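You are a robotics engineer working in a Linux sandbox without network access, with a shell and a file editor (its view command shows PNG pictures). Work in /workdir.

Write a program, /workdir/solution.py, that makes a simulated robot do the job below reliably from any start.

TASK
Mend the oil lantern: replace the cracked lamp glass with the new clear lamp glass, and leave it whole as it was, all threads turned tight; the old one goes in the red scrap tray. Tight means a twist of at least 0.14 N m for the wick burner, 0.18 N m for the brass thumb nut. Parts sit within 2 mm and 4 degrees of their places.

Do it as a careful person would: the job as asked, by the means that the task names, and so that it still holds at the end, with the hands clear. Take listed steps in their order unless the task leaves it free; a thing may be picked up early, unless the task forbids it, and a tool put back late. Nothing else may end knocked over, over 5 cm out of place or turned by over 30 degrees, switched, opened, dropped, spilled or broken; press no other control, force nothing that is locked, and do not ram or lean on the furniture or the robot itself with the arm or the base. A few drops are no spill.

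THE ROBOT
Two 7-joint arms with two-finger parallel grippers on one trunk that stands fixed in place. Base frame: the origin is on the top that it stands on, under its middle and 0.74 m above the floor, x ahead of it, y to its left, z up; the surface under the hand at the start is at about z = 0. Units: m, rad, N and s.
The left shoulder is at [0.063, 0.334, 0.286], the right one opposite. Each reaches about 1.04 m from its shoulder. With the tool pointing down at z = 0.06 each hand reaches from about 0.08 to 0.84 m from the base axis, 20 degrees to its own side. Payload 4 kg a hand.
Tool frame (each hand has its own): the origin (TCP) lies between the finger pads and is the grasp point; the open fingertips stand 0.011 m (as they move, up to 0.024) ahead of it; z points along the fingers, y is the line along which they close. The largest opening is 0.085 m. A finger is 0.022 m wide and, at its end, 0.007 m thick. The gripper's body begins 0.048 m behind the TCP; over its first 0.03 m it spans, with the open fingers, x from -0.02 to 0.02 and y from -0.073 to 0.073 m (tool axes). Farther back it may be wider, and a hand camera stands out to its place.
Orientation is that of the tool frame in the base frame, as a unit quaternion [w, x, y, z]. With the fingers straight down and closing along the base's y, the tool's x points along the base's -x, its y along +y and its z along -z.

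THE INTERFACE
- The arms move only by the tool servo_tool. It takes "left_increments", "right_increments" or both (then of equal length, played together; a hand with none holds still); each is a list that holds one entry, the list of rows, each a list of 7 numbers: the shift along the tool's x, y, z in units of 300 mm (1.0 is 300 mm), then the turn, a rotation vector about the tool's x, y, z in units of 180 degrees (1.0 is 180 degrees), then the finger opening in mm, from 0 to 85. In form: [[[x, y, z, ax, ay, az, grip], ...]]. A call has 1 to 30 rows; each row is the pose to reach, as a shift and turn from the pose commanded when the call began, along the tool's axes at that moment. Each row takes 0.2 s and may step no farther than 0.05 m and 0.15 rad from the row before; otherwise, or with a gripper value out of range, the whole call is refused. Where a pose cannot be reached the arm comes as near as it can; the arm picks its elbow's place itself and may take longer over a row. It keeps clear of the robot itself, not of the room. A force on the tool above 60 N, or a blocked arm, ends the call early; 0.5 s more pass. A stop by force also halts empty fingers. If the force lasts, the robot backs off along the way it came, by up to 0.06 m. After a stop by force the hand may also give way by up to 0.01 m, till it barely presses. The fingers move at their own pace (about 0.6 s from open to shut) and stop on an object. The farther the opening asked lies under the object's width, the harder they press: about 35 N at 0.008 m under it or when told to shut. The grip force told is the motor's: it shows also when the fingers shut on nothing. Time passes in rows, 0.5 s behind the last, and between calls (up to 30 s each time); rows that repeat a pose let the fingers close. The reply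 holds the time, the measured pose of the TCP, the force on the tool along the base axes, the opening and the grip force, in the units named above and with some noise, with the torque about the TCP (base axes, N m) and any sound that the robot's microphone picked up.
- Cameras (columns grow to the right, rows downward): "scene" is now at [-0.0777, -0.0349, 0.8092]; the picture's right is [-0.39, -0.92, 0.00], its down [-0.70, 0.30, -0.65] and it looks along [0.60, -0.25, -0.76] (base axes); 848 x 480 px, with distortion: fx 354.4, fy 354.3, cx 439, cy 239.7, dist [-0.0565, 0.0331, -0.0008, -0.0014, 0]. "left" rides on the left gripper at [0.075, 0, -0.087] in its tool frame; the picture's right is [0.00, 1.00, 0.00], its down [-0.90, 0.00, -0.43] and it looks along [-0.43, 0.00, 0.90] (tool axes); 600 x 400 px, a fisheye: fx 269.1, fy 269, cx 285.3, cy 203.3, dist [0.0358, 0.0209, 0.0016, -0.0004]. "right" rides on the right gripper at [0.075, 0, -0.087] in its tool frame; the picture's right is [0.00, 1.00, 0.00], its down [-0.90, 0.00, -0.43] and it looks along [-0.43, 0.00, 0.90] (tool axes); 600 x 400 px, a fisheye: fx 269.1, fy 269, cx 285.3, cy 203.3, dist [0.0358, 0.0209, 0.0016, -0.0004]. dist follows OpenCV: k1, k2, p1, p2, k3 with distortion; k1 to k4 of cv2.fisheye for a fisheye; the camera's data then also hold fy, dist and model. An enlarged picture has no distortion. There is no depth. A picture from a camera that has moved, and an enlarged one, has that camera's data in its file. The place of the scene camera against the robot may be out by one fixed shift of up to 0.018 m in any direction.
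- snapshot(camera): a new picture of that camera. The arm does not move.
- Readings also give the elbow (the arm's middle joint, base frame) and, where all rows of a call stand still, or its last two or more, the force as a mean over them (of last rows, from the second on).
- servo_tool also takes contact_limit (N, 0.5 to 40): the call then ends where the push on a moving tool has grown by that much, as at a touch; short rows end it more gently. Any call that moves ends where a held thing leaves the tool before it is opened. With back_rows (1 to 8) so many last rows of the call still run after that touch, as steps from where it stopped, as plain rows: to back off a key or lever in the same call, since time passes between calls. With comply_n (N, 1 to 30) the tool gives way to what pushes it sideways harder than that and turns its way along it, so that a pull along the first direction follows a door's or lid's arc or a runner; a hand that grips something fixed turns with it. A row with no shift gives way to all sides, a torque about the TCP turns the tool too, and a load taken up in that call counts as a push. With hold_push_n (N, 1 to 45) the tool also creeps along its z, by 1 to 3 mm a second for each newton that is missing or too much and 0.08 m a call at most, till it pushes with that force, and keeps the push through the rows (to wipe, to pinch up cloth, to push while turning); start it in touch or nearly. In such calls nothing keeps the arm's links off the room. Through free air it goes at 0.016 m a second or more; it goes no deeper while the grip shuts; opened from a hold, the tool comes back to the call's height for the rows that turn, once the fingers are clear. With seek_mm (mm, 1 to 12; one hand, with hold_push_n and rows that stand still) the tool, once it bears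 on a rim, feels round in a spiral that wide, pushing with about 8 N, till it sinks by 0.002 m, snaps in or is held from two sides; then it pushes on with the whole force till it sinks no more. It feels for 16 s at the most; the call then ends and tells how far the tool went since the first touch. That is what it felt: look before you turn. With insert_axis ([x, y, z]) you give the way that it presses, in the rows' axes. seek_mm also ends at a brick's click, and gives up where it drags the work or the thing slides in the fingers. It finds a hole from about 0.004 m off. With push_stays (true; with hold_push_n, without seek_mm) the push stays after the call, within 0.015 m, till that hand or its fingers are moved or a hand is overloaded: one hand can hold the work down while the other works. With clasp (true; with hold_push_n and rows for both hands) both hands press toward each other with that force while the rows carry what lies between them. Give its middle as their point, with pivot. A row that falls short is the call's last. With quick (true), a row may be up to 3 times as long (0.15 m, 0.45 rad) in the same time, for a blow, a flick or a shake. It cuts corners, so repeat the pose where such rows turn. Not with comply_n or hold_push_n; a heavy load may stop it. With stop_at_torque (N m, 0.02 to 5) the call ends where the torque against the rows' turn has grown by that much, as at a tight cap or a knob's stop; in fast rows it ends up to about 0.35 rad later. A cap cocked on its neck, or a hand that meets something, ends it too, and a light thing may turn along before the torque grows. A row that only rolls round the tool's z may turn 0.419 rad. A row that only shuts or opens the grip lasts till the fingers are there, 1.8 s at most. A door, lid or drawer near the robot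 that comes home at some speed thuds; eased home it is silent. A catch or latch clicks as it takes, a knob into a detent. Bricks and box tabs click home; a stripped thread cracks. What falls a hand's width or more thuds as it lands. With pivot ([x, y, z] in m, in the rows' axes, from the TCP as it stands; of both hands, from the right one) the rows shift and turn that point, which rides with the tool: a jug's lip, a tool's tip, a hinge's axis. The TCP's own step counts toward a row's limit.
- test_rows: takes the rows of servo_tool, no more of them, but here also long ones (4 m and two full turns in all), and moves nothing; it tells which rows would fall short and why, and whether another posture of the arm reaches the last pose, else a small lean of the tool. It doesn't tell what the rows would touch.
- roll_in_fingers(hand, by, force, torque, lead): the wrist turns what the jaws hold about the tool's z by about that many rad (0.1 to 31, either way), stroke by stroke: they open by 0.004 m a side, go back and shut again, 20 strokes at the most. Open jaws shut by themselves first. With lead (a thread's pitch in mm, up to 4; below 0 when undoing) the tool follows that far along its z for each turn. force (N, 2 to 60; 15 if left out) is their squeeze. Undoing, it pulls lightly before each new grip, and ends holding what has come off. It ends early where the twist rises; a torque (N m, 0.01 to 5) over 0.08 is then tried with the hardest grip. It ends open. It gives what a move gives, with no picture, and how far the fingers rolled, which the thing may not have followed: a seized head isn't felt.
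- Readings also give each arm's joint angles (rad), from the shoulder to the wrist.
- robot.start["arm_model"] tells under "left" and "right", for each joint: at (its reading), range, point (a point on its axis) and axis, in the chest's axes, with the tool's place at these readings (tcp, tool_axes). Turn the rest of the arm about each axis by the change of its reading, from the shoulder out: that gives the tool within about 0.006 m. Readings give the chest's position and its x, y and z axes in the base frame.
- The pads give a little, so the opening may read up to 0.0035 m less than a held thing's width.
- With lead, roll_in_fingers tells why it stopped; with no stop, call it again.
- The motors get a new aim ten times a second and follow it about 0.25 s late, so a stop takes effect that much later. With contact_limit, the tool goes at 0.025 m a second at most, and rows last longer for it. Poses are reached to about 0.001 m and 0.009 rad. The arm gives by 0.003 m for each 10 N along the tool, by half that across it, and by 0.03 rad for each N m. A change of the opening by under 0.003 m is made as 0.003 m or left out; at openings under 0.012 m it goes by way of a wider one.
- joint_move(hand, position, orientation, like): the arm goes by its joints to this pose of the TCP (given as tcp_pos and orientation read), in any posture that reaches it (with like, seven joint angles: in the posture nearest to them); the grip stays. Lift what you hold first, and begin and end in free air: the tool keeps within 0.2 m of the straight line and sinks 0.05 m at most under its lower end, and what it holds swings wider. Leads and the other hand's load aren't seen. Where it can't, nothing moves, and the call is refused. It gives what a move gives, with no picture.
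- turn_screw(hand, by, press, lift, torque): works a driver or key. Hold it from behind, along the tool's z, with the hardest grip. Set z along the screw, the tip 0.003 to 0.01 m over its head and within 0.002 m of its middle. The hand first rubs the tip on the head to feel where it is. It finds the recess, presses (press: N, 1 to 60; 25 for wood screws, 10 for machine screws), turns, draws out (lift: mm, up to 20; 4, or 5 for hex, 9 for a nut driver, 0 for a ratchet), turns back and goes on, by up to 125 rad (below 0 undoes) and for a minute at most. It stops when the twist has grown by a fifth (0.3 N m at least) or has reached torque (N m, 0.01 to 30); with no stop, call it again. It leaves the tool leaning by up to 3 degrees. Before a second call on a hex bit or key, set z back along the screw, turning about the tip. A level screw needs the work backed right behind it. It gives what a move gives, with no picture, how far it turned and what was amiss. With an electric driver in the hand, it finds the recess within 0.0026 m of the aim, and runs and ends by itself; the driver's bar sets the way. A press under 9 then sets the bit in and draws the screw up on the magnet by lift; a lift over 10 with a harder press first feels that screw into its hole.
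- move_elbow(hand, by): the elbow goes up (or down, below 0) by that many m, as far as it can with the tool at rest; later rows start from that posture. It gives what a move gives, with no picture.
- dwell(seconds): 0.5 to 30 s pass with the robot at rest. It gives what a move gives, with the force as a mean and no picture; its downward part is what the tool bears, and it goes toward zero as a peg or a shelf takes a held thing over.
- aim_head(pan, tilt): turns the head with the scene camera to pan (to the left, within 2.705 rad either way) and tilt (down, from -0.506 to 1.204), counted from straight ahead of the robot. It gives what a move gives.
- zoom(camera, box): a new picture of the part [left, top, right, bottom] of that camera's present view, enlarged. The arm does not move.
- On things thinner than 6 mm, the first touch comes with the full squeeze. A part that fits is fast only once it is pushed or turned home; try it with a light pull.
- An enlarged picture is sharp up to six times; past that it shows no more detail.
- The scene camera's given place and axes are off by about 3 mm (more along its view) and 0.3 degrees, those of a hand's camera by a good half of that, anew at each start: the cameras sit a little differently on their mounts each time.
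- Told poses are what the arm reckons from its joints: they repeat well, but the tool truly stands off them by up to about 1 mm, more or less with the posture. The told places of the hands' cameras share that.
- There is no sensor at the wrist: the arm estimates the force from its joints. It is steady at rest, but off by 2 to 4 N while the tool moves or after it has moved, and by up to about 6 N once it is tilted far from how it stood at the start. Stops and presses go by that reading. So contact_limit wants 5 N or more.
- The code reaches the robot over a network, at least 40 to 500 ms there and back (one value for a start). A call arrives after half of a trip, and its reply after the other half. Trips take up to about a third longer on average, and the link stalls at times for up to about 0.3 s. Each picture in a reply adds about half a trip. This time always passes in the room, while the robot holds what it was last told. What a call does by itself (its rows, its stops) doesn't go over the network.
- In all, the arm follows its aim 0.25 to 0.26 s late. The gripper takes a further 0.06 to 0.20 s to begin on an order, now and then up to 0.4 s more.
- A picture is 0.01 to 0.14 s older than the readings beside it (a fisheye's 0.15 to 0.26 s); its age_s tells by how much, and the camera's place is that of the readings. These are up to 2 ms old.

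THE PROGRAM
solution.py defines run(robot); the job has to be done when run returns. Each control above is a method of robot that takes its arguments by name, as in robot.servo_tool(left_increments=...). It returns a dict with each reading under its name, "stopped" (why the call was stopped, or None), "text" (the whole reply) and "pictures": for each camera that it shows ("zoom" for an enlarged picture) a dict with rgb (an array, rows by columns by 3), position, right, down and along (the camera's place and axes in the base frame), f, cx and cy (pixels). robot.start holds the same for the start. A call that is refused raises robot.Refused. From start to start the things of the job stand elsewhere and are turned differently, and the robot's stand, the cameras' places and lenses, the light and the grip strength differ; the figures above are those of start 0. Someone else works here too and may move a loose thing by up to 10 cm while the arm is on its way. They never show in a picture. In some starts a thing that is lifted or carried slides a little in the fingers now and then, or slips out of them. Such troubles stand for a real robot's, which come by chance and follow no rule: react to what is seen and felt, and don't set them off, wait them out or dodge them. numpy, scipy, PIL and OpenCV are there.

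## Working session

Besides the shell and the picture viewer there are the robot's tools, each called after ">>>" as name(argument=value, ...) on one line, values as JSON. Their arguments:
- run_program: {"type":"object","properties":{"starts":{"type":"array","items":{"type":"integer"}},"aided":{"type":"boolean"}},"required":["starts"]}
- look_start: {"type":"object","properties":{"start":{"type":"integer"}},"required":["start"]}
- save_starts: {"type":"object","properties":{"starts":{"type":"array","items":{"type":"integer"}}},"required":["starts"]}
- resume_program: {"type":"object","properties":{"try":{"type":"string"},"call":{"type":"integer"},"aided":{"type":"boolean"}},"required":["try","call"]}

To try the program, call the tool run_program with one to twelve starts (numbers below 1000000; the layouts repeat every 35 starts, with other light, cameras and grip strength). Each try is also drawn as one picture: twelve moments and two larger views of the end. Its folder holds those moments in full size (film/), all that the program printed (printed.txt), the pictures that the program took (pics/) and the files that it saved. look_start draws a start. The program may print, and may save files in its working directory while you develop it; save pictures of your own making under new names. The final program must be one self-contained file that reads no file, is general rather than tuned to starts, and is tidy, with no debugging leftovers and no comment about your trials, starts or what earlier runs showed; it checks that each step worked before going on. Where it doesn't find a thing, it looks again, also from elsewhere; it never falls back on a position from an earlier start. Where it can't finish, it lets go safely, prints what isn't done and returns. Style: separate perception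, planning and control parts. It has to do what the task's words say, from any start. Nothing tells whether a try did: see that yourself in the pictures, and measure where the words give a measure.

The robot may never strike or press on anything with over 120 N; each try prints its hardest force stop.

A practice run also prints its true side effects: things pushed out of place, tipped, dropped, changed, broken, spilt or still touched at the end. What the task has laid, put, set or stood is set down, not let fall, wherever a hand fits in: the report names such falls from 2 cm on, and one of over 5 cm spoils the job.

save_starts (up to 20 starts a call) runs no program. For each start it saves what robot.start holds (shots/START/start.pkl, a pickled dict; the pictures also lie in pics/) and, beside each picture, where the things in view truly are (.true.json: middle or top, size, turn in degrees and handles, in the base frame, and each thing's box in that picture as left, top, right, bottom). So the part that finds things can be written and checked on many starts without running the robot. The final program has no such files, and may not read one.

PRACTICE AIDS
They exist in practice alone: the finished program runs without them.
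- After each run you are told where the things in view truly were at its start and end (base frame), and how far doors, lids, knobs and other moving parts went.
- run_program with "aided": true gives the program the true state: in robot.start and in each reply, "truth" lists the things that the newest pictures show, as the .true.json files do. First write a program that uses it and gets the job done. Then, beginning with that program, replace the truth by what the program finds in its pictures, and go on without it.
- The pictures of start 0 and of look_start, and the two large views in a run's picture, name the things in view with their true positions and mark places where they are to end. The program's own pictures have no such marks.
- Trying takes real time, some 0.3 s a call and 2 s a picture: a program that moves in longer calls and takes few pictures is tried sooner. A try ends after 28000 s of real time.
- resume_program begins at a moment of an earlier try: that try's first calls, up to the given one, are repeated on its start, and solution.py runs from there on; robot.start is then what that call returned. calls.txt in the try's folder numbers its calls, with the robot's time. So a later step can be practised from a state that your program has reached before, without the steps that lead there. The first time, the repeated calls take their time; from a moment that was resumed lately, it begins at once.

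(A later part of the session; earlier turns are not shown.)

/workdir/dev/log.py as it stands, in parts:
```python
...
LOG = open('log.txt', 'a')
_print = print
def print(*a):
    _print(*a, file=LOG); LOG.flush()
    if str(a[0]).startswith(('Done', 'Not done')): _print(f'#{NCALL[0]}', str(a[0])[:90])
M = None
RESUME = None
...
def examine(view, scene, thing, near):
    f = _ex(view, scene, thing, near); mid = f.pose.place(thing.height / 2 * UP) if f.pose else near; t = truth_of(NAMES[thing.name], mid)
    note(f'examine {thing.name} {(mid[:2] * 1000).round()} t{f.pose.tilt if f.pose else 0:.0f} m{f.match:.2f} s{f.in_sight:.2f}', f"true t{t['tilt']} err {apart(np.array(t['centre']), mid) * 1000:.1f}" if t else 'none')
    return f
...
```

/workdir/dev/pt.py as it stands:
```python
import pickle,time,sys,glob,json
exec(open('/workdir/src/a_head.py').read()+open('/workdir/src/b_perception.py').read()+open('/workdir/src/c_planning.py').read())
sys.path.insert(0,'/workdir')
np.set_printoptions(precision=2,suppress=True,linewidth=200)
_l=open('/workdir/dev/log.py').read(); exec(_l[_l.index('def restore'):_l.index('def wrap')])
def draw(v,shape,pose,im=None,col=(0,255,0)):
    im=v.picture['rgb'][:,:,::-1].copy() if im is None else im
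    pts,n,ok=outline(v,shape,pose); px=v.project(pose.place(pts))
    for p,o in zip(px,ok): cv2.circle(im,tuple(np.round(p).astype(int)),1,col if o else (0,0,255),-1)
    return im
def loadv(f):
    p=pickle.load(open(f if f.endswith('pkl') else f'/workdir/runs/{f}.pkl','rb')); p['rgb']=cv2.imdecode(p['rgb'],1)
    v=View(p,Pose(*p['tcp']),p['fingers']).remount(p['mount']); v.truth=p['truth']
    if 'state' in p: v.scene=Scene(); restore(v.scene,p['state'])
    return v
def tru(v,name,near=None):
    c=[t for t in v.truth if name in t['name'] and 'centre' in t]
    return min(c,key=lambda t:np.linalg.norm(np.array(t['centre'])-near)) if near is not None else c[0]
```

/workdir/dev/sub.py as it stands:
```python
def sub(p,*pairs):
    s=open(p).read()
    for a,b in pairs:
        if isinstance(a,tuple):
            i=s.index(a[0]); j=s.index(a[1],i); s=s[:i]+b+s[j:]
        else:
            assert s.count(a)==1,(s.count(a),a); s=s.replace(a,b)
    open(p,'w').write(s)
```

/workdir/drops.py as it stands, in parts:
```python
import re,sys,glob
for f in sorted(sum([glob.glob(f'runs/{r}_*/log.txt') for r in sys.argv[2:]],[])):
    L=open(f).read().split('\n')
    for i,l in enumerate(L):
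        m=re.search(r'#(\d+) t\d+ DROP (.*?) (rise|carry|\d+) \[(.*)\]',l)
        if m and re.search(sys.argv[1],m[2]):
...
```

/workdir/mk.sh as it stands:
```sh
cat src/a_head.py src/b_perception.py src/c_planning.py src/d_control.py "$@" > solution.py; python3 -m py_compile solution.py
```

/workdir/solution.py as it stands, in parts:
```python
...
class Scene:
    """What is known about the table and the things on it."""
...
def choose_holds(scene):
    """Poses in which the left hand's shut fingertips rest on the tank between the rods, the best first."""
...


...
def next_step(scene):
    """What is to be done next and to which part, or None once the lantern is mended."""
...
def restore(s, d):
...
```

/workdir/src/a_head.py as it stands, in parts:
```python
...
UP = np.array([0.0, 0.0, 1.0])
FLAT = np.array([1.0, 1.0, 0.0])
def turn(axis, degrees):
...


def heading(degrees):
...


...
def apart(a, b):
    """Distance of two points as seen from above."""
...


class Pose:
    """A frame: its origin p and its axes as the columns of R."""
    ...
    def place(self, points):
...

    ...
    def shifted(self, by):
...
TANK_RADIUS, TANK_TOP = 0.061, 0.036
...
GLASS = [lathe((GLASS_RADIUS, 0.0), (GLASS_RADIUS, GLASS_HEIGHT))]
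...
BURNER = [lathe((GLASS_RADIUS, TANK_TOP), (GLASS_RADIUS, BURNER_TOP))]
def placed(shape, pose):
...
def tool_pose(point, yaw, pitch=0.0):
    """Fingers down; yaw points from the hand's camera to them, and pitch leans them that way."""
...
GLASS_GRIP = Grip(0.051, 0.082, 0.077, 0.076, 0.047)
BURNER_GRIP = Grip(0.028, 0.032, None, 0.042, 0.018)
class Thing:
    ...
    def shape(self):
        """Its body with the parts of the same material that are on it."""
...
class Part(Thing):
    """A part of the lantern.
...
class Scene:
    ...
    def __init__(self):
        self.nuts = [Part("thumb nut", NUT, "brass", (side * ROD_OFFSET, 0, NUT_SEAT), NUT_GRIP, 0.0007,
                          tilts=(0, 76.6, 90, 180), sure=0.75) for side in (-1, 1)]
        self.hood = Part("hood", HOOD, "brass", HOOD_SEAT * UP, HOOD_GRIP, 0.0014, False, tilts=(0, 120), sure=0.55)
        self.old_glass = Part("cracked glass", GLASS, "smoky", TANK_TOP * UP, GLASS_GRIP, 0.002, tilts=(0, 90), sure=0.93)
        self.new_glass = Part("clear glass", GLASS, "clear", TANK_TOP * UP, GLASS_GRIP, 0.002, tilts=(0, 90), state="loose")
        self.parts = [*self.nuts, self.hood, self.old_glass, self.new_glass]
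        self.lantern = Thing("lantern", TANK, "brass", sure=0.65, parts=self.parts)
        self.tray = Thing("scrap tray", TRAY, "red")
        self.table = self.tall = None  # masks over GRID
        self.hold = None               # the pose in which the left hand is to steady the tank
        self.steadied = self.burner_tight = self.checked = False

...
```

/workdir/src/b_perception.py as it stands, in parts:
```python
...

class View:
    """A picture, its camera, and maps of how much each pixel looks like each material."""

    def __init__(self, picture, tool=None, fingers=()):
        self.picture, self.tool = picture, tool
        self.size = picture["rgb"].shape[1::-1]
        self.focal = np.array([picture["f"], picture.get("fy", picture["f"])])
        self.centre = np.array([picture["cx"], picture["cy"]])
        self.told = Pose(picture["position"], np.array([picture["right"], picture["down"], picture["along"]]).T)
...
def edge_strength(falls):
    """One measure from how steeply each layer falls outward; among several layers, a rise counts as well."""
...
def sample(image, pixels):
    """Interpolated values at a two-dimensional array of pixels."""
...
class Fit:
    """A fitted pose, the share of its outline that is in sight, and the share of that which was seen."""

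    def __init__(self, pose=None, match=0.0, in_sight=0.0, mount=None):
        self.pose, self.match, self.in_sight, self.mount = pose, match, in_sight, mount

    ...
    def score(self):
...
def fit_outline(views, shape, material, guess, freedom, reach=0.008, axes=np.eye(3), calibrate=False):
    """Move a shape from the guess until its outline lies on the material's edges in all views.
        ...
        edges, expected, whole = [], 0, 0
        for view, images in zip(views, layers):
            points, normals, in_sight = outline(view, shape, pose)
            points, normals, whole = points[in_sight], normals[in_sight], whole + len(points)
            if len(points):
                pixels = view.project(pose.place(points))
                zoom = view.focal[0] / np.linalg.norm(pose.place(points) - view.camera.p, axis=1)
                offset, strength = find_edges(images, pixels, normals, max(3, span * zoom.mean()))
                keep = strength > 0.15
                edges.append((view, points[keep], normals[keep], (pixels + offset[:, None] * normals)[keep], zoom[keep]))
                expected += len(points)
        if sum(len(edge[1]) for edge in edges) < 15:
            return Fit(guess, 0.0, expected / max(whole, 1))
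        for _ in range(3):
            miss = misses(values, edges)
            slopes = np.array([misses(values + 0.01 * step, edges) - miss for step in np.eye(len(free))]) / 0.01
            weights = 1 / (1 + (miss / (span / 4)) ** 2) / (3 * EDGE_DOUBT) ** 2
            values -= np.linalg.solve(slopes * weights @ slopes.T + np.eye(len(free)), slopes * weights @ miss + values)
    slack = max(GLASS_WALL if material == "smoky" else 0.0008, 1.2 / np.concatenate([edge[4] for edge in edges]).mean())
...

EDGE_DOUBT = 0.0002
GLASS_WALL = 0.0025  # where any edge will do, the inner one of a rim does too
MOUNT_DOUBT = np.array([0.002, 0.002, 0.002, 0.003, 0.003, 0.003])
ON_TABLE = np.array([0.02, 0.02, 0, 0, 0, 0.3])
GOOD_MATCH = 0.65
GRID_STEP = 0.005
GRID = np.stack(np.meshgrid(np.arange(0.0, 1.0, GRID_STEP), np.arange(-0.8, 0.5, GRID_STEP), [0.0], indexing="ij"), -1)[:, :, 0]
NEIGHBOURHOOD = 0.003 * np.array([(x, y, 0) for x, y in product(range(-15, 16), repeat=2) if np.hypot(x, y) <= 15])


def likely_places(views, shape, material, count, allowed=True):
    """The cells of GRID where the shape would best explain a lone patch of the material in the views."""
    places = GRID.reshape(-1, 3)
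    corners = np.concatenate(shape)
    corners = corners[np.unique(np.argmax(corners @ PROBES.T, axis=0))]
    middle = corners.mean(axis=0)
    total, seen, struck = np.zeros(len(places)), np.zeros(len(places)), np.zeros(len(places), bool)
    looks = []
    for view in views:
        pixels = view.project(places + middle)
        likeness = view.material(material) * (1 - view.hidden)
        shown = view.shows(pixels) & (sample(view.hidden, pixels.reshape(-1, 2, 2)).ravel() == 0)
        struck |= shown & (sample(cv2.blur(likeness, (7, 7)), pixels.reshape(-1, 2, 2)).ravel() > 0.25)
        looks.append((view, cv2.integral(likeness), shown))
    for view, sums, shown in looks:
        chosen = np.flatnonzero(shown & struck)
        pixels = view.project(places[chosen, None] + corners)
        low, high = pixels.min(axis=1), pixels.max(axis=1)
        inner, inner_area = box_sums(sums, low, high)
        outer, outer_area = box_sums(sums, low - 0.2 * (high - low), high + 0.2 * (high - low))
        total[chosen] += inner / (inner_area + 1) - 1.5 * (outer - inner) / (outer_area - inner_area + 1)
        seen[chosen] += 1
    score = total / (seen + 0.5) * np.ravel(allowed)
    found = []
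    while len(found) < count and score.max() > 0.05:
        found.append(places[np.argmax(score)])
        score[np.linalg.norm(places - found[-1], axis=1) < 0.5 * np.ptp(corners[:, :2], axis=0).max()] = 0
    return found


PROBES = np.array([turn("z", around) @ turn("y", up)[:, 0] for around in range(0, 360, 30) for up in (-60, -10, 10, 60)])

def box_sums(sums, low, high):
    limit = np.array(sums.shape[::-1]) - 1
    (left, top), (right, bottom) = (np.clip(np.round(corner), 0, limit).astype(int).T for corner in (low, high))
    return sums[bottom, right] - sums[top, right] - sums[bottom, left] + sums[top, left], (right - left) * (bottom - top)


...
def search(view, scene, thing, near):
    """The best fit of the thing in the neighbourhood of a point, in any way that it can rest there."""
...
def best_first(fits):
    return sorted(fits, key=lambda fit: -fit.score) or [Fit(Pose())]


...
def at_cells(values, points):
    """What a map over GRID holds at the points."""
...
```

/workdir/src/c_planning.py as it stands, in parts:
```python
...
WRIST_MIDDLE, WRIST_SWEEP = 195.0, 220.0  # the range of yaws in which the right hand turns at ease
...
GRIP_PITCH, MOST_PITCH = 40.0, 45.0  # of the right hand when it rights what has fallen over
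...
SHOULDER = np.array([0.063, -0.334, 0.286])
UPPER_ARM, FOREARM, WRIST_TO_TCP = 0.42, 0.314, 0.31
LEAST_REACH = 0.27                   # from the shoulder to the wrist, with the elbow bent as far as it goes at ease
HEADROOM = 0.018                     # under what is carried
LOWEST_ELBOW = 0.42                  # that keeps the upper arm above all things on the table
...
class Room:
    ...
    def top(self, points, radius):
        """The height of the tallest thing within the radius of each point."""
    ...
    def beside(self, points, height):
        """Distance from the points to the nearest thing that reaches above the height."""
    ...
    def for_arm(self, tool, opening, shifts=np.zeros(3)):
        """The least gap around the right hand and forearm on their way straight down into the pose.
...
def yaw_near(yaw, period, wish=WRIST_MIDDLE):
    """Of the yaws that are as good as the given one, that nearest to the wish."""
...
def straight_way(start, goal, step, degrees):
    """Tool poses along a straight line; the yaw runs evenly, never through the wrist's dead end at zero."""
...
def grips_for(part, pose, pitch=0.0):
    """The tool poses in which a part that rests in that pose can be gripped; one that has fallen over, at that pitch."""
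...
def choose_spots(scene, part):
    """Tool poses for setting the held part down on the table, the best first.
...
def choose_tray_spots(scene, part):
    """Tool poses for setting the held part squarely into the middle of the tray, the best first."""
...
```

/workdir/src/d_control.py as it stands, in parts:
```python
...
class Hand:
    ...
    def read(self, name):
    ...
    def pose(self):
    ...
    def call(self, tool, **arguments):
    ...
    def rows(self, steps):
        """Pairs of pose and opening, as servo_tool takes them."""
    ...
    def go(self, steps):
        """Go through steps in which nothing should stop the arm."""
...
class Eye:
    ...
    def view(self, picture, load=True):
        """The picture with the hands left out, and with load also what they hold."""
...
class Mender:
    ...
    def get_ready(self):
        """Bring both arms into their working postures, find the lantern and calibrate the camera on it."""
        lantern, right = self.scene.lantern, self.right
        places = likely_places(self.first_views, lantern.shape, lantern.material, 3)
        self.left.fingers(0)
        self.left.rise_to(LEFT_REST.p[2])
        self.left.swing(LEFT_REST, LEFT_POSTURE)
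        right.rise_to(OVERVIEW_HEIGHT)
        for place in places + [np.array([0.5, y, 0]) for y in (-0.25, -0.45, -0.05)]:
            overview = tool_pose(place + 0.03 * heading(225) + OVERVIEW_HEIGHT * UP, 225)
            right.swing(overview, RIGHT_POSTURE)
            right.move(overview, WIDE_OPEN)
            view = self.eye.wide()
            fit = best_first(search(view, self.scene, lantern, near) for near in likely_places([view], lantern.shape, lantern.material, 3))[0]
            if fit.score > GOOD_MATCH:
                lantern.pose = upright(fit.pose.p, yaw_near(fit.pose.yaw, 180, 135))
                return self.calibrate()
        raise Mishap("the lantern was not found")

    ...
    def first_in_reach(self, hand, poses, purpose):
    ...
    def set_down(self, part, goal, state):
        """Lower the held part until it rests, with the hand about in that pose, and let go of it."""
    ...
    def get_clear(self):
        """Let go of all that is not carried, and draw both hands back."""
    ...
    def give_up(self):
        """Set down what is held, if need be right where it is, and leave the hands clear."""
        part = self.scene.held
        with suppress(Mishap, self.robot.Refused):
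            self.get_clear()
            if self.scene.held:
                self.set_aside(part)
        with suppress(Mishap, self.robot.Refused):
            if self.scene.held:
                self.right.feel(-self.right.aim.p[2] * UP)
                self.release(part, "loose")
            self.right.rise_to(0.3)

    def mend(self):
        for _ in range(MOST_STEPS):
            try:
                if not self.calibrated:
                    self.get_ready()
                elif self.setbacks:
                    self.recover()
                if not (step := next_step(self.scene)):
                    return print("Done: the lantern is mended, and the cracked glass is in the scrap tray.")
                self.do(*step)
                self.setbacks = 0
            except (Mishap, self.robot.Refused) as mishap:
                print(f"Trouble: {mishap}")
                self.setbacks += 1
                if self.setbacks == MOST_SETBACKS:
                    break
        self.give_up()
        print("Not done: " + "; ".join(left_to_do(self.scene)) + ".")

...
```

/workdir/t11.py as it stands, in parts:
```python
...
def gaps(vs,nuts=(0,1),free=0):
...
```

```bash
cd /workdir && python3 drops.py 'nut' 016 017 018 019 020 | cut -c1-130; grep -B1 -A3 "held thing left the tool" runs/0*/log.txt | grep -v "examine\|survey" | cut -c1-170 | grep -v "^--" | grep -v Trouble | head -60
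```

```text
016_12 #102 thumb n rise [524, -228, 223] -> [ 385 -181 18] t0 y-107 [ 524 -228 153] t0 y-26
016_14 #242 thumb n carry [435, -166, 233] -> [480 -76 11] t77 y-10 [ 649 -485 18] t0 y-149
016_15 #58 thumb n rise [593, -296, 241] -> [ 594 -297 153] t0 y-32 [ 524 -227 147] t0 y135
016_16 #58 thumb n rise [595, -297, 267] -> [ 594 -297 153] t0 y-16 [ 524 -228 147] t0 y136
016_18 #88 thumb n carry [558, -287, 232] -> [ 551 -347 18] t180 y78 [ 524 -228 147] t0 y135
016_18 #142 thumb n carry [469, -230, 234] -> [ 551 -347 18] t180 y78 [ 492 -176 18] t180 y10
016_19 #60 thumb n rise [592, -295, 290] -> [ 594 -296 153] t0 y-8 [ 524 -227 147] t0 y135
016_21 #104 thumb n carry [475, -207, 234] -> [ 400 -254 18] t0 y-106 [ 418 -220 18] t180 y-86
016_22 #251 thumb n rise [420, -175, 140] -> [ 440 -166 11] t77 y-77 [ 417 -100 18] t0 y-128
016_24 #57 thumb n rise [593, -296, 292] -> [ 593 -296 153] t0 y-17 [ 524 -227 147] t0 y135
016_25 #56 thumb n rise [629, -332, 270] -> [ 630 -332 153] t0 y-15 [ 559 -264 147] t0 y136
016_25 #114 thumb n carry [507, -249, 231] -> [ 630 -332 153] t0 y-15 [ 559 -183 13] t90 y119
017_26 #108 thumb n rise [524, -230, 246] -> [ 384 -184 18] t0 y-122 [ 523 -229 153] t0 y-35
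017_27 #318 thumb n rise [350, -120, 124] -> [ 373 -195 18] t180 y159 [374 -50 18] t0 y-147
017_28 #323 thumb n rise [418, -132, 119] -> [ 421 -144 11] t77 y-127 [ 369 -125 18] t0 y-126
017_29 #65 thumb n rise [628, -333, 281] -> [ 629 -332 153] t0 y-7 [ 560 -263 147] t0 y135
017_30 #63 thumb n rise [629, -332, 246] -> [ 629 -332 153] t0 y-26 [ 559 -263 147] t0 y135
017_30 #332 thumb n rise [621, -455, 159] -> [ 639 -512 18] t180 y-18 [ 444 -219 18] t0 y-99
017_32 #312 thumb n rise [396, -281, 121] -> [ 596 -298 148] t0 y113 [ 393 -282 18] t0 y-126
017_33 #61 thumb n rise [593, -297, 224] -> [ 594 -296 153] t0 y-23 [ 524 -228 147] t0 y135
017_33 #428 thumb n rise [405, -220, 163] -> [ 594 -298 148] t0 y-43 [ 464 -210 18] t180 y-59
017_37 #110 thumb n rise [523, -227, 265] -> [ 416 -174 18] t0 y-101 [ 523 -227 153] t0 y-25
017_37 #349 thumb n rise [416, -174, 168] -> [ 419 -174 18] t0 y-102 [ 357 -189 18] t0 y99
020_66 #91 thumb n 269 [569, -254, 231] -> [ 580 -258 48] t80 y-107 [ 561 -269 147] t0 y134
runs/016_start14/log.txt-  #369 t686 inhand thumb nut [ 0.2  0.  16.1] sw -0.3 y148 F 34.9 true [ 1.2 -0.9 16.5] 1 31.0
runs/016_start14/log.txt:  #370 t688 right z205.5 stopped in row 5 (right hand): the held thing left the tool; the commanded pose is now the measured one | []
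runs/016_start14/log.txt-  #378 t700 truth clear lamp gla [ 559. -263.   81.] t0 y16.0; lantern hood [ 558. -263.  149.] t0 y136.0; brass thumb nu [ 593. -297.  148.] t0 
runs/016_start14/log.txt-#378 t700 == put on thumb nut
runs/016_start18/log.txt:  #276 t609 right z48.5 stopped in row 3 (right hand): the held thing left the tool; the commanded pose is now the measured one | []
runs/016_start18/log.txt-  #281 t622 truth clear lamp gla [ 546. -421.   45.] t0 y-114.0; lantern hood [ 392. -207.   29.] t0 y111.0; brass thumb nu [ 551. -347.   18.] t
runs/016_start18/log.txt-#281 t622 == tighten burner lantern
runs/016_start18/log.txt:  #437 t879 left z202.4 stopped in row 2 (right hand): the held thing left the tool; the commanded pose is now the measured one | ['heard: thud, 
runs/016_start18/log.txt-  #437 t879 truth clear lamp gla [ 558. -261.   81.] t0 y179.0; lantern hood [ 559. -262.  149.] t0 y-46.0; brass thumb nu [ 376. -129.   11.] t7
runs/016_start18/log.txt-Not done: the thumb nuts are not both tight; the lantern has not passed its last check.
runs/016_start21/log.txt-#308 t586 == put on thumb nut
runs/016_start21/log.txt:  #319 t600 right z28.0 stopped in row 1 (right hand): the held thing left the tool; the commanded pose is now the measured one | []
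runs/016_start21/log.txt-  #328 t619 truth clear lamp gla [ 561. -264.   81.] t0 y60.0; lantern hood [ 561. -265.  149.] t0 y138.0; brass thumb nu [ 597. -298.  148.] t0 
runs/016_start21/log.txt:  #403 t733 right z179.3 stopped in row 12 (right hand): the held thing left the tool; the commanded pose is now the measured one | ['the right f
runs/016_start21/log.txt-  #404 t734 right z238.7  | ['hardest press of base, trunk or arm so far: 64 N', 'stops so far: 5']
runs/016_start21/log.txt-  #405 t739 right z379.9  | ['hardest press of base, trunk or arm so far: 64 N', 'stops so far: 5']
runs/016_start21/log.txt-  #405 t739 truth clear lamp gla [ 561. -264.   81.] t0 y60.0; lantern hood [ 561. -265.  149.] t0 y138.0; brass thumb nu [ 597. -298.  148.] t0 
runs/017_start27/log.txt-  #416 t767 right z58.3  | ['right hand would fall short: row 9, 10, 11 (row 9: joint 6, 7 at its end (1 is at the shoulder); short by 0.002 m an
runs/017_start27/log.txt:  #418 t770 right z127.5 stopped in row 3 (right hand): the held thing left the tool; the commanded pose is now the measured one | []
runs/017_start27/log.txt-  #424 t778 truth clear lamp gla [ 558. -263.   81.] t0 y-41.0; lantern hood [ 557. -263.  149.] t0 y137.0; brass thumb nu [485. -76.  11.] t77 y
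runs/017_start28/log.txt:  #239 t436 right z112.1 stopped in row 4 (right hand): the held thing left the tool; the commanded pose is now the measured one | []
runs/017_start28/log.txt-  #245 t444 truth clear lamp gla [433. -88.  45.] t0 y73.0; lantern hood [ 276. -140.   29.] t0 y113.0; brass thumb nu [ 430. -159.   18.] t0 y-8
runs/017_start28/log.txt-  #364 t575 grasp [270.2  39.9] el 0.48 [0.9 1.1 0.1 1.2 0.4 1.3 0.6]
runs/017_start28/log.txt:  #365 t576 right z58.3 stopped in row 4 (right hand): the held thing left the tool; the commanded pose is now the measured one | []
runs/017_start28/log.txt-  #372 t588 truth clear lamp gla [ 558. -262.   81.] t0 y6.0; lantern hood [ 452. -203.   29.] t0 y135.0; brass thumb nu [ 466. -111.   11.] t77 
runs/017_start28/log.txt-  #437 t655 inhand thumb nut [ 0.6  0.  15.9] sw 0.1 y175 F 38.9 true [ 0.1 -0.7 15.8] 0 101.0
runs/017_start28/log.txt:  #440 t659 right z230.6 stopped in row 8 (right hand): the held thing left the tool; the commanded pose is now the measured one | ['heard: thud'
runs/017_start28/log.txt-  #445 t662 truth clear lamp gla [ 558. -262.   81.] t0 y6.0; lantern hood [ 559. -262.  149.] t0 y136.0; brass thumb nu [ 380. -217.   18.] t180
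runs/017_start29/log.txt-#455 t810 == set aside thumb nut
runs/017_start29/log.txt:  #457 t813 right z202.2 stopped in row 5 (right hand): the held thing left the tool; the commanded pose is now the measured one | ['heard: thud'
runs/017_start29/log.txt-  #463 t818 truth clear lamp gla [ 595. -304.   81.] t0 y-104.0; lantern hood [ 595. -304.  149.] t0 y139.0; brass thumb nu [ 633. -336.  148.] t
runs/017_start29/log.txt-#1044 t1416 == set aside thumb nut
runs/017_start29/log.txt:  #1049 t1422 right z125.6 stopped in row 3 (right hand): the held thing left the tool; the commanded pose is now the measured one | ['heard: thu
runs/017_start29/log.txt-  #1055 t1430 truth clear lamp gla [ 595. -304.   81.] t0 y-104.0; lantern hood [ 595. -304.  149.] t0 y139.0; brass thumb nu [ 633. -336.  148.]
runs/017_start33/log.txt:  #298 t532 right z112.4 stopped in row 4 (right hand): the held thing left the tool; the commanded pose is now the measured one | []
runs/017_start33/log.txt-  #304 t541 truth clear lamp gla [ 470. -104.   45.] t0 y171.0; lantern hood [ 346. -124.   29.] t0 y113.0; brass thumb nu [ 586. -420.   18.] t0
runs/017_start34/log.txt-#89 t112 == set aside clear glass
runs/017_start34/log.txt:  #91 t114 right z217.9 stopped in row 5 (right hand): the held thing left the tool; the commanded pose is now the measured one | []
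runs/017_start34/log.txt-  #100 t120 truth clear lamp gla [ 198. -289.   26.] t90 y-103.0; lantern hood [ 559. -262.  149.] t0 y135.0; brass thumb nu [ 593. -296.  147.] 
runs/019_start56/log.txt-#57 t182 == set aside thumb nut
runs/019_start56/log.txt:  #60 t186 right z231.5 stopped in row 9 (right hand): the held thing left the tool; the commanded pose is now the measured one | ['heard: thud']
runs/019_start56/log.txt-  #69 t199 truth clear lamp gla [474. -99.  45.] t0 y125.0; lantern hood [ 558. -261.  149.] t0 y135.0; brass thumb nu [ 360. -212.   11.] t77 y-
runs/019_start60/log.txt:  #282 t584 right z73.3 stopped in row 4 (right hand): the held thing left the tool; the commanded pose is now the measured one | []
runs/019_start60/log.txt-  #288 t595 truth clear lamp gla [ 594. -298.   81.] t0 y106.0; lantern hood [ 636. -532.   29.] t0 y160.0; brass thumb nu [ 620. -454.   18.] t0
runs/020_start63/log.txt-#274 t593 == set aside clear glass
runs/020_start63/log.txt:  #276 t596 right z179.5 stopped in row 4 (right hand): the held thing left the tool; the commanded pose is now the measured one | []
runs/020_start63/log.txt-  #282 t603 truth clear lamp gla [484. -74.  26.] t90 y87.0; lantern hood [ 276. -144.   29.] t0 y91.0; brass thumb nu [ 431. -166.   18.] t0 y-8
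runs/020_start65/log.txt-  #116 t292 lantern [ 593.8 -296.2] 134.7 true [0.594, -0.297] 135.0 0
runs/020_start65/log.txt:  #121 t298 right z183.4 stopped in row 4 (right hand): the held thing left the tool; the commanded pose is now the measured one | []
runs/020_start65/log.txt-  #131 t316 right z201.1 contact | []
runs/020_start65/log.txt-  #131 t316 top hood lift -0.90 counted 30.00
runs/020_start72/log.txt-  #361 t656 inhand hood [-0.9  0.1 13.9] sw -0.1 y98 F 43.8 true [ 0.2 -1.  14.6] 0 98.0
runs/020_start72/log.txt:  #362 t659 right z229.1 stopped in row 5 (right hand): the held thing left the tool; the commanded pose is now the measured one | ['heard: thud'
runs/020_start72/log.txt-  #367 t662 truth clear lamp gla [ 558. -266.   81.] t0 y115.0; lantern hood [ 492. -153.   29.] t0 y39.0; brass thumb nu [ 423. -174.   18.] t0 
```

```bash
cd /workdir && cat > /tmp/e2.py <<'E'
exec(open('dev/sub.py').read())
sub('src/b_perception.py',
("def __init__(self, pose=None, match=0.0", "def __init__(self, pose=Pose(), match=0.0"),
("or [Fit(Pose())]", "or [Fit()]"),
)
E
python3 /tmp/e2.py; sh mk.sh; awk 'length>120 {print FILENAME":"FNR": "length}' src/*.py | wc -l; awk 'length>120 {print FILENAME":"FNR":"$0}' src/*.py
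```

```text
30
src/a_head.py:218:        self.old_glass = Part("cracked glass", GLASS, "smoky", TANK_TOP * UP, GLASS_GRIP, 0.002, tilts=(0, 90), sure=0.93)
src/a_head.py:219:        self.new_glass = Part("clear glass", GLASS, "clear", TANK_TOP * UP, GLASS_GRIP, 0.002, tilts=(0, 90), state="loose")
src/a_head.py:244:        return [solid for shape, pose in [(BURNER, self.lantern.pose), *glasses, *others] for solid in placed(shape, pose)]
src/b_perception.py:65:        red, green, blue = np.log(cv2.GaussianBlur(self.picture["rgb"].astype(np.float32), (0, 0), 1.0) + 4).transpose(2, 0, 1)
src/b_perception.py:135:    fall = edge_strength([cv2.filter2D(profile, -1, kernel[None] / kernel[:width].sum())[:, width:-width] for profile in profiles])
src/b_perception.py:189:                edges.append((view, points[keep], normals[keep], (pixels + offset[:, None] * normals)[keep], zoom[keep]))
src/b_perception.py:209:GRID = np.stack(np.meshgrid(np.arange(0.0, 1.0, GRID_STEP), np.arange(-0.8, 0.5, GRID_STEP), [0.0], indexing="ij"), -1)[:, :, 0]
src/b_perception.py:243:PROBES = np.array([turn("z", around) @ turn("y", up)[:, 0] for around in range(0, 360, 30) for up in (-60, -10, 10, 60)])
src/b_perception.py:249:    return sums[bottom, right] - sums[top, right] - sums[bottom, left] + sums[top, left], (right - left) * (bottom - top)
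src/b_perception.py:286:    fits = [fit_outline([view], thing.shape, thing.material, guess.pose, ON_TABLE, 0.005) for guess in best_first(guesses)[:6]]
src/b_perception.py:323:            if fit.score > thing.sure and at_cells(on_table, middle) and (thing is scene.lantern or apart(middle, scene.lantern.pose.p) > 0.008):
src/b_perception.py:332:    downs, turns, spin = (0, 0.004, 0.008, 0.012), (0,) if part.is_round else (0, -6, 6, -12, 12), 0.1 * (not part.is_round)
src/b_perception.py:337:        fits = [fit_outline([view], shape, material, view.tool @ start, freedom, 0.003, view.tool.R) for start in starts]
src/c_planning.py:12:VIEWPOINTS = [(0.0, 0.0, 0), (0.14, 0.06, 0), (-0.12, 0.06, 0), (0.24, 0.04, 70), (0.0, 0.10, -80)]  # along, before, turned
src/c_planning.py:68:        return sample(self.distances[level], cells.reshape(-1, GRID.shape[1] if cells.ndim == 3 else 1, 2)).reshape(cells.shape[:-1])
src/c_planning.py:82:        gaps += [self.beside(shifts + wrist + share * forearm, wrist[2] + share * (LOWEST_ELBOW - wrist[2]) - 0.06) - 0.06
src/c_planning.py:145:        points[:, 2] = np.max([np.maximum(room.top(points + centre, radius + 0.012), 0.022) + radius - centre[2] + HEADROOM
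src/c_planning.py:171:    """The tool poses in which a part that rests in that pose can be gripped; one that has fallen over, at that pitch."""
src/c_planning.py:278:                gap = np.minimum(gap, np.max([room.for_arm(grip, part.grip.gape, spots) for grip in grips_for(part, rest, GRIP_PITCH)], axis=0))
src/c_planning.py:281:                choices.append((score.max() - rank - 2e-4 * abs(yaw - WRIST_MIDDLE), tool.shifted(spots[score.argmax()])))
src/c_planning.py:304:    centres = np.concatenate([hold.shifted(-back * hold.R[:, 2] * FLAT).place(balls[:, :3]) for back in (0, 0.02, 0.04)])
src/c_planning.py:320:    return [np.zeros(3)] + [1.7 * play * size * heading(start + angle) for size, start in rings for angle in range(0, 360, 60)]
src/d_control.py:41:        rows = [[*(move.p / 0.3), *(Rotation.from_matrix(move.R).as_rotvec() / np.pi), 1000 * gape] for move, gape in moves]
src/d_control.py:101:        return "every row is in reach" in self.call("test_rows", **self.rows([(pose, self.gape) for pose in way]))["text"]
src/d_control.py:106:        stopped = self.call("joint_move", hand=self.side, position=goal.p.tolist(), orientation=[w, x, y, z], like=posture)["stopped"]
src/d_control.py:181:            fit = best_first(search(view, self.scene, lantern, near) for near in likely_places([view], lantern.shape, lantern.material, 3))[0]
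src/d_control.py:264:        right.go([(pose, right.gape) for start, end in zip(way, way[1:]) for pose in straight_way(start, end, 0.02, 7.5)])
src/d_control.py:472:        self.set_down(part, self.first_in_reach(self.right, choose_spots(self.scene, part), f"set the {part.name} down"), "loose")
src/d_control.py:476:        self.set_down(glass, self.first_in_reach(self.right, choose_tray_spots(scene, glass), "reach the tray"), "scrapped")
src/d_control.py:486:        goal = tool_pose(lantern.pose.p + (TANK_TOP + BURNER_GRIP.height) * UP, yaw_near(lantern.pose.yaw - 37, 180, 98))
```

```bash
cd /workdir && cat > /tmp/e3.py <<'E'
exec(open('dev/sub.py').read())
sub('src/a_head.py',
(('        self.old_glass = Part(', '        self.parts = ['), '''        glass = dict(seat=TANK_TOP * UP, grip=GLASS_GRIP, play=0.002, tilts=(0, 90))
        self.old_glass = Part("cracked glass", GLASS, "smoky", sure=0.93, **glass)
        self.new_glass = Part("clear glass", GLASS, "clear", state="loose", **glass)
'''),
("""        return [solid for shape, pose in [(BURNER, self.lantern.pose), *glasses, *others] for solid in placed(shape, pose)]
""", """        everything = [(BURNER, self.lantern.pose), *glasses, *others]
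        return [solid for shape, pose in everything for solid in placed(shape, pose)]
"""),
)
sub('src/b_perception.py',
("""        red, green, blue = np.log(cv2.GaussianBlur(self.picture["rgb"].astype(np.float32), (0, 0), 1.0) + 4).transpose(2, 0, 1)
""", """        smooth = cv2.GaussianBlur(self.picture["rgb"].astype(np.float32), (0, 0), 1.0)
        red, green, blue = np.log(smooth + 4).transpose(2, 0, 1)
"""),
("""    fall = edge_strength([cv2.filter2D(profile, -1, kernel[None] / kernel[:width].sum())[:, width:-width] for profile in profiles])
""", """    kernel /= kernel[:width].sum()
    fall = edge_strength([cv2.filter2D(profile, -1, kernel[None])[:, width:-width] for profile in profiles])
"""),
("""                keep = strength > 0.15
                edges.append((view, points[keep], normals[keep], (pixels + offset[:, None] * normals)[keep], zoom[keep]))
""", """                found, keep = pixels + offset[:, None] * normals, strength > 0.15
                edges.append((view, points[keep], normals[keep], found[keep], zoom[keep]))
"""),
(("EDGE_DOUBT = 0.0002\n", "def likely_places"), ""),
("class View:", '''GOOD_MATCH = 0.65
EDGE_DOUBT = 0.0002
MOUNT_DOUBT = np.array([0.002, 0.002, 0.002, 0.003, 0.003, 0.003])
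ON_TABLE = np.array([0.02, 0.02, 0, 0, 0, 0.3])  # the freedom of a thing that rests on the table
GLASS_WALL = 0.0025                              # where any edge will do, the inner one of a rim does too
GRID_STEP = 0.005
GRID = np.moveaxis(np.mgrid[0:1:GRID_STEP, -0.8:0.5:GRID_STEP, 0:1], 0, -1)[:, :, 0]  # points of the table's plane
NEIGHBOURHOOD = 0.003 * np.array([(x, y, 0) for x, y in product(range(-15, 16), repeat=2) if np.hypot(x, y) <= 15])
DIRECTIONS = np.array([turn("z", around) @ turn("y", down)[:, 0]
                       for around in range(0, 360, 30) for down in (-60, -10, 10, 60)])


class View:'''),
(("PROBES = np.array", "def box_sums"), ""),
("corners @ PROBES.T", "corners @ DIRECTIONS.T"),
("""def box_sums(sums, low, high):
""", """def box_sums(sums, low, high):
    \"\"\"The sum within each box of an integral image, and the box's area.\"\"\"
"""),
("""    return sums[bottom, right] - sums[top, right] - sums[bottom, left] + sums[top, left], (right - left) * (bottom - top)
""", """    inside = sums[bottom, right] - sums[top, right] - sums[bottom, left] + sums[top, left]
    return inside, (right - left) * (bottom - top)
"""),
("""    fits = [fit_outline([view], thing.shape, thing.material, guess.pose, ON_TABLE, 0.005) for guess in best_first(guesses)[:6]]
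    return best_first(fits)[0]
""", """    return best_first(fit_outline([view], thing.shape, thing.material, guess.pose, ON_TABLE, 0.005)
                      for guess in best_first(guesses)[:6])[0]
"""),
("""            if fit.score > thing.sure and at_cells(on_table, middle) and (thing is scene.lantern or apart(middle, scene.lantern.pose.p) > 0.008):
""", """            is_on_seat = thing is not scene.lantern and apart(middle, scene.lantern.pose.p) <= 0.008
            if fit.score > thing.sure and at_cells(on_table, middle) and not is_on_seat:
"""),
("""    downs, turns, spin = (0, 0.004, 0.008, 0.012), (0,) if part.is_round else (0, -6, 6, -12, 12), 0.1 * (not part.is_round)

    material""", """    downs = (0, 0.004, 0.008, 0.012)
    turns, spin = ((0,), 0.0) if part.is_round else ((0, -6, 6, -12, 12), 0.1)
    material"""),
("""        fits = [fit_outline([view], shape, material, view.tool @ start, freedom, 0.003, view.tool.R) for start in starts]
""", """        fits = [fit_outline([view], shape, material, view.tool @ start, freedom, 0.003, view.tool.R)
                for start in starts]
"""),
)
sub('src/c_planning.py',
("""VIEWPOINTS = [(0.0, 0.0, 0), (0.14, 0.06, 0), (-0.12, 0.06, 0), (0.24, 0.04, 70), (0.0, 0.10, -80)]  # along, before, turned
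""", """# Places for a look over the table: how far beside and before the lantern, and how far the hand is turned.
VIEWPOINTS = [(0.0, 0.0, 0), (0.14, 0.06, 0), (-0.12, 0.06, 0), (0.24, 0.04, 70), (0.0, 0.10, -80)]
SEARCH_PLACES = [0.55 * heading(angle) for angle in (-25, -45, -5)]  # spread over the right hand's reach
"""),
("""        return sample(self.distances[level], cells.reshape(-1, GRID.shape[1] if cells.ndim == 3 else 1, 2)).reshape(cells.shape[:-1])
""", """        rows = cells if cells.ndim == 3 else cells.reshape(-1, 1, 2)
        return sample(self.distances[level], rows).reshape(cells.shape[:-1])
"""),
("""        gaps += [self.beside(shifts + wrist + share * forearm, wrist[2] + share * (LOWEST_ELBOW - wrist[2]) - 0.06) - 0.06
                 for share in (0, 0.25, 0.5)]
""", """        for share in (0, 0.25, 0.5):
            underside = wrist[2] + share * (LOWEST_ELBOW - wrist[2]) - ARM_RADIUS
            gaps.append(self.beside(shifts + wrist + share * forearm, underside) - ARM_RADIUS)
"""),
("UPPER_ARM, FOREARM, WRIST_TO_TCP = 0.42, 0.314, 0.31", "UPPER_ARM, FOREARM, WRIST_TO_TCP, ARM_RADIUS = 0.42, 0.314, 0.31, 0.06"),
("""        points[:, 2] = np.max([np.maximum(room.top(points + centre, radius + 0.012), 0.022) + radius - centre[2] + HEADROOM
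                               for centre, radius in zip(centres, balls[:, 3])], axis=0)
""", """        needed = [np.maximum(room.top(points + centre, radius + 0.012), 0.022) + radius - centre[2]
                  for centre, radius in zip(centres, balls[:, 3])]
        points[:, 2] = np.max(needed, axis=0) + HEADROOM
"""),
('"""The tool poses in which a part that rests in that pose can be gripped; one that has fallen over, at that pitch."""',
 '"""The tool poses for gripping a part that rests in that pose; the pitch is for one that has fallen over."""'),
("""                gap = np.minimum(gap, np.max([room.for_arm(grip, part.grip.gape, spots) for grip in grips_for(part, rest, GRIP_PITCH)], axis=0))
""", """                next_gaps = [room.for_arm(grip, part.grip.gape, spots) for grip in grips_for(part, rest, GRIP_PITCH)]
                gap = np.minimum(gap, np.max(next_gaps, axis=0))
"""),
("""                choices.append((score.max() - rank - 2e-4 * abs(yaw - WRIST_MIDDLE), tool.shifted(spots[score.argmax()])))
""", """                worth = score.max() - rank - 2e-4 * abs(yaw - WRIST_MIDDLE)
                choices.append((worth, tool.shifted(spots[score.argmax()])))
"""),
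("""    centres = np.concatenate([hold.shifted(-back * hold.R[:, 2] * FLAT).place(balls[:, :3]) for back in (0, 0.02, 0.04)])
""", """    centres = np.concatenate([hold.place(balls[:, :3]) - back * hold.R[:, 2] * FLAT for back in (0, 0.02, 0.04)])
"""),
("""    return [np.zeros(3)] + [1.7 * play * size * heading(start + angle) for size, start in rings for angle in range(0, 360, 60)]
""", """    return [np.zeros(3)] + [1.7 * play * size * heading(start + angle)
                            for size, start in rings for angle in range(0, 360, 60)]
"""),
)
sub('src/d_control.py',
("""        rows = [[*(move.p / 0.3), *(Rotation.from_matrix(move.R).as_rotvec() / np.pi), 1000 * gape] for move, gape in moves]
""", """        rows = [[*(move.p / 0.3), *(Rotation.from_matrix(move.R).as_rotvec() / np.pi), 1000 * gape]
                for move, gape in moves]
"""),
("""        return "every row is in reach" in self.call("test_rows", **self.rows([(pose, self.gape) for pose in way]))["text"]
""", """        reply = self.call("test_rows", **self.rows([(pose, self.gape) for pose in way]))
        return "every row is in reach" in reply["text"]
"""),
("""        stopped = self.call("joint_move", hand=self.side, position=goal.p.tolist(), orientation=[w, x, y, z], like=posture)["stopped"]
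        self.aim = self.pose
        if stopped:
""", """        reply = self.call("joint_move", hand=self.side, position=goal.p.tolist(), orientation=[w, x, y, z], like=posture)
        self.aim = self.pose
        if stopped := reply["stopped"]:
"""),
("places + [np.array([0.5, y, 0]) for y in (-0.25, -0.45, -0.05)]", "places + SEARCH_PLACES"),
("""            fit = best_first(search(view, self.scene, lantern, near) for near in likely_places([view], lantern.shape, lantern.material, 3))[0]
""", """            candidates = likely_places([view], lantern.shape, lantern.material, 3)
            fit = best_first(search(view, self.scene, lantern, near) for near in candidates)[0]
"""),
("""        right.go([(pose, right.gape) for start, end in zip(way, way[1:]) for pose in straight_way(start, end, 0.02, 7.5)])
""", """        poses = [pose for start, end in zip(way, way[1:]) for pose in straight_way(start, end, 0.02, 7.5)]
        right.go([(pose, right.gape) for pose in poses])
"""),
("""        self.set_down(part, self.first_in_reach(self.right, choose_spots(self.scene, part), f"set the {part.name} down"), "loose")
""", """        goal = self.first_in_reach(self.right, choose_spots(self.scene, part), f"set the {part.name} down")
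        self.set_down(part, goal, "loose")
"""),
("""        self.set_down(glass, self.first_in_reach(self.right, choose_tray_spots(scene, glass), "reach the tray"), "scrapped")
""", """        goal = self.first_in_reach(self.right, choose_tray_spots(scene, glass), "reach the tray")
        self.set_down(glass, goal, "scrapped")
"""),
("""        goal = tool_pose(lantern.pose.p + (TANK_TOP + BURNER_GRIP.height) * UP, yaw_near(lantern.pose.yaw - 37, 180, 98))
""", """        yaw = yaw_near(lantern.pose.yaw - 37, 180, 98)
        goal = tool_pose(lantern.pose.p + (TANK_TOP + BURNER_GRIP.height) * UP, yaw)
"""),
("""            except (Mishap, self.robot.Refused) as mishap:
""", """            except Exception as mishap:  # a refused call, or a picture that makes no sense, is a setback like any other
"""),
("""        with suppress(Mishap, self.robot.Refused):
            self.get_clear()""", """        with suppress(Exception):
            self.get_clear()"""),
)
sub('dev/log.py',
("    _print(*a, file=LOG); LOG.flush()\n", """    _print(*a, file=LOG); LOG.flush()
    if str(a[0]).startswith('Trouble') and not isinstance(sys.exc_info()[1], Mishap): _print('BUG?', traceback.format_exc()[-400:]); _print(traceback.format_exc()[-900:], file=LOG)
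"""),
("if f.pose else near", "if f.in_sight else near"),
)
E
python3 /tmp/e3.py; sh mk.sh; awk 'length>120 {print FILENAME":"FNR":"$0}' src/*.py; python3 - <<'E'
import numpy as np, ast, re
exec(open('/workdir/solution.py').read())
G=np.stack(np.meshgrid(np.arange(0.0, 1.0, GRID_STEP), np.arange(-0.8, 0.5, GRID_STEP), [0.0], indexing="ij"), -1)[:, :, 0]
print(G.shape,GRID.shape,np.abs(G-GRID).max(),GRID.dtype,GRID.flags['C_CONTIGUOUS'])
s=open('/workdir/solution.py').read()
names=set()
for n in ast.walk(ast.parse(s)):
    if isinstance(n,(ast.FunctionDef,ast.ClassDef)): names.add(n.name)
    elif isinstance(n,ast.Name) and isinstance(n.ctx,ast.Store): names.add(n.id)
    elif isinstance(n,ast.Attribute) and isinstance(n.ctx,ast.Store): names.add(n.attr)
    elif isinstance(n,ast.arg): names.add(n.arg)
    elif isinstance(n,ast.alias): names.add(n.asname or n.name)
print([n for n in names if len(re.findall(r'\b'+n+r'\b',s))<2])
E
```

```text
src/d_control.py:108:        reply = self.call("joint_move", hand=self.side, position=goal.p.tolist(), orientation=[w, x, y, z], like=posture)
(200, 260, 3) (200, 260, 3) 1.3322676295501878e-15 float64 False
['take_off', 'run_down', 'put_on', 'tighten_burner', 'tighten_nuts', '__matmul__']
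```

```bash
cd /workdir && cat > /tmp/e4.py <<'E'
exec(open('dev/sub.py').read())
sub('src/b_perception.py',
("""GRID_STEP = 0.005
GRID = np.moveaxis(np.mgrid[0:1:GRID_STEP, -0.8:0.5:GRID_STEP, 0:1], 0, -1)[:, :, 0]  # points of the table's plane
""", """GRID_STEP = 0.005                                # between the points of GRID, which lie in the table's plane
GRID = np.array([[(x, y, 0) for y in np.arange(-0.8, 0.5, GRID_STEP)] for x in np.arange(0, 1, GRID_STEP)])
"""))
sub('src/d_control.py',
("""        reply = self.call("joint_move", hand=self.side, position=goal.p.tolist(), orientation=[w, x, y, z], like=posture)
""", """        reply = self.call("joint_move", hand=self.side, position=list(goal.p), orientation=[w, x, y, z], like=posture)
"""))
E
python3 /tmp/e4.py; sed -i 's/position=list(goal.p), orientation=\[w, x, y, z\], like=posture)/position=goal.p.tolist(), orientation=[w, x, y, z],\n                          like=posture)/' src/d_control.py; sh mk.sh; sed -n '/def swing(/,/^class/p' solution.py; python3 t26.py | tail -1; python3 - <<'E'
exec(open('/workdir/dev/pt.py').read())
import glob
f=sorted(glob.glob('/workdir/runs/020_start67/s*.pkl'))
for g in f:
    sc=Scene(); restore(sc,pickle.load(open(g,'rb')))
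    st=next_step(sc); out=[g[-8:],st[0],st[1].name]
    if sc.held and sc.table is not None: out+= [(choose_spots(sc,sc.held)[0].p*1000).round(), len(choose_tray_spots(sc,sc.held))]
    if sc.table is not None: out+=[len(choose_holds(sc))]
    print(*out)
E
```

```text
    def swing(self, goal, posture):
        """Go by the joints into the arm's working posture."""
        x, y, z, w = Rotation.from_matrix(goal.R).as_quat()
        reply = self.call("joint_move", hand=self.side, position=goal.p.tolist(), orientation=[w, x, y, z],
                          like=posture)
        self.aim = self.pose
        if stopped := reply["stopped"]:
            raise Mishap(f"the {self.side} arm was stopped: {stopped}")


class Eye:
clear glass [array([ 458., -210.,  121.]), array([ 458., -210.,  131.]), array([ 458., -210.,  270.]), array([ 458., -210.,  270.])] [np.float64(0.102), np.float64(0.12199999999999998)]
s012.pkl unscrew thumb nut
s061.pkl set aside thumb nut [ 585. -420.   35.] 3 5
s071.pkl unscrew thumb nut 5
s111.pkl set aside thumb nut [ 400. -290.   35.] 3 5
s121.pkl take off hood 5
s133.pkl set aside hood [ 415. -175.   43.] 3 5
s146.pkl take off cracked glass 5
s154.pkl scrap cracked glass [ 505. -395.   82.] 3 5
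s168.pkl tighten burner lantern 5
s200.pkl put on clear glass 5
s237.pkl put on clear glass 5
s261.pkl put on hood 5
s287.pkl put on thumb nut 5
```

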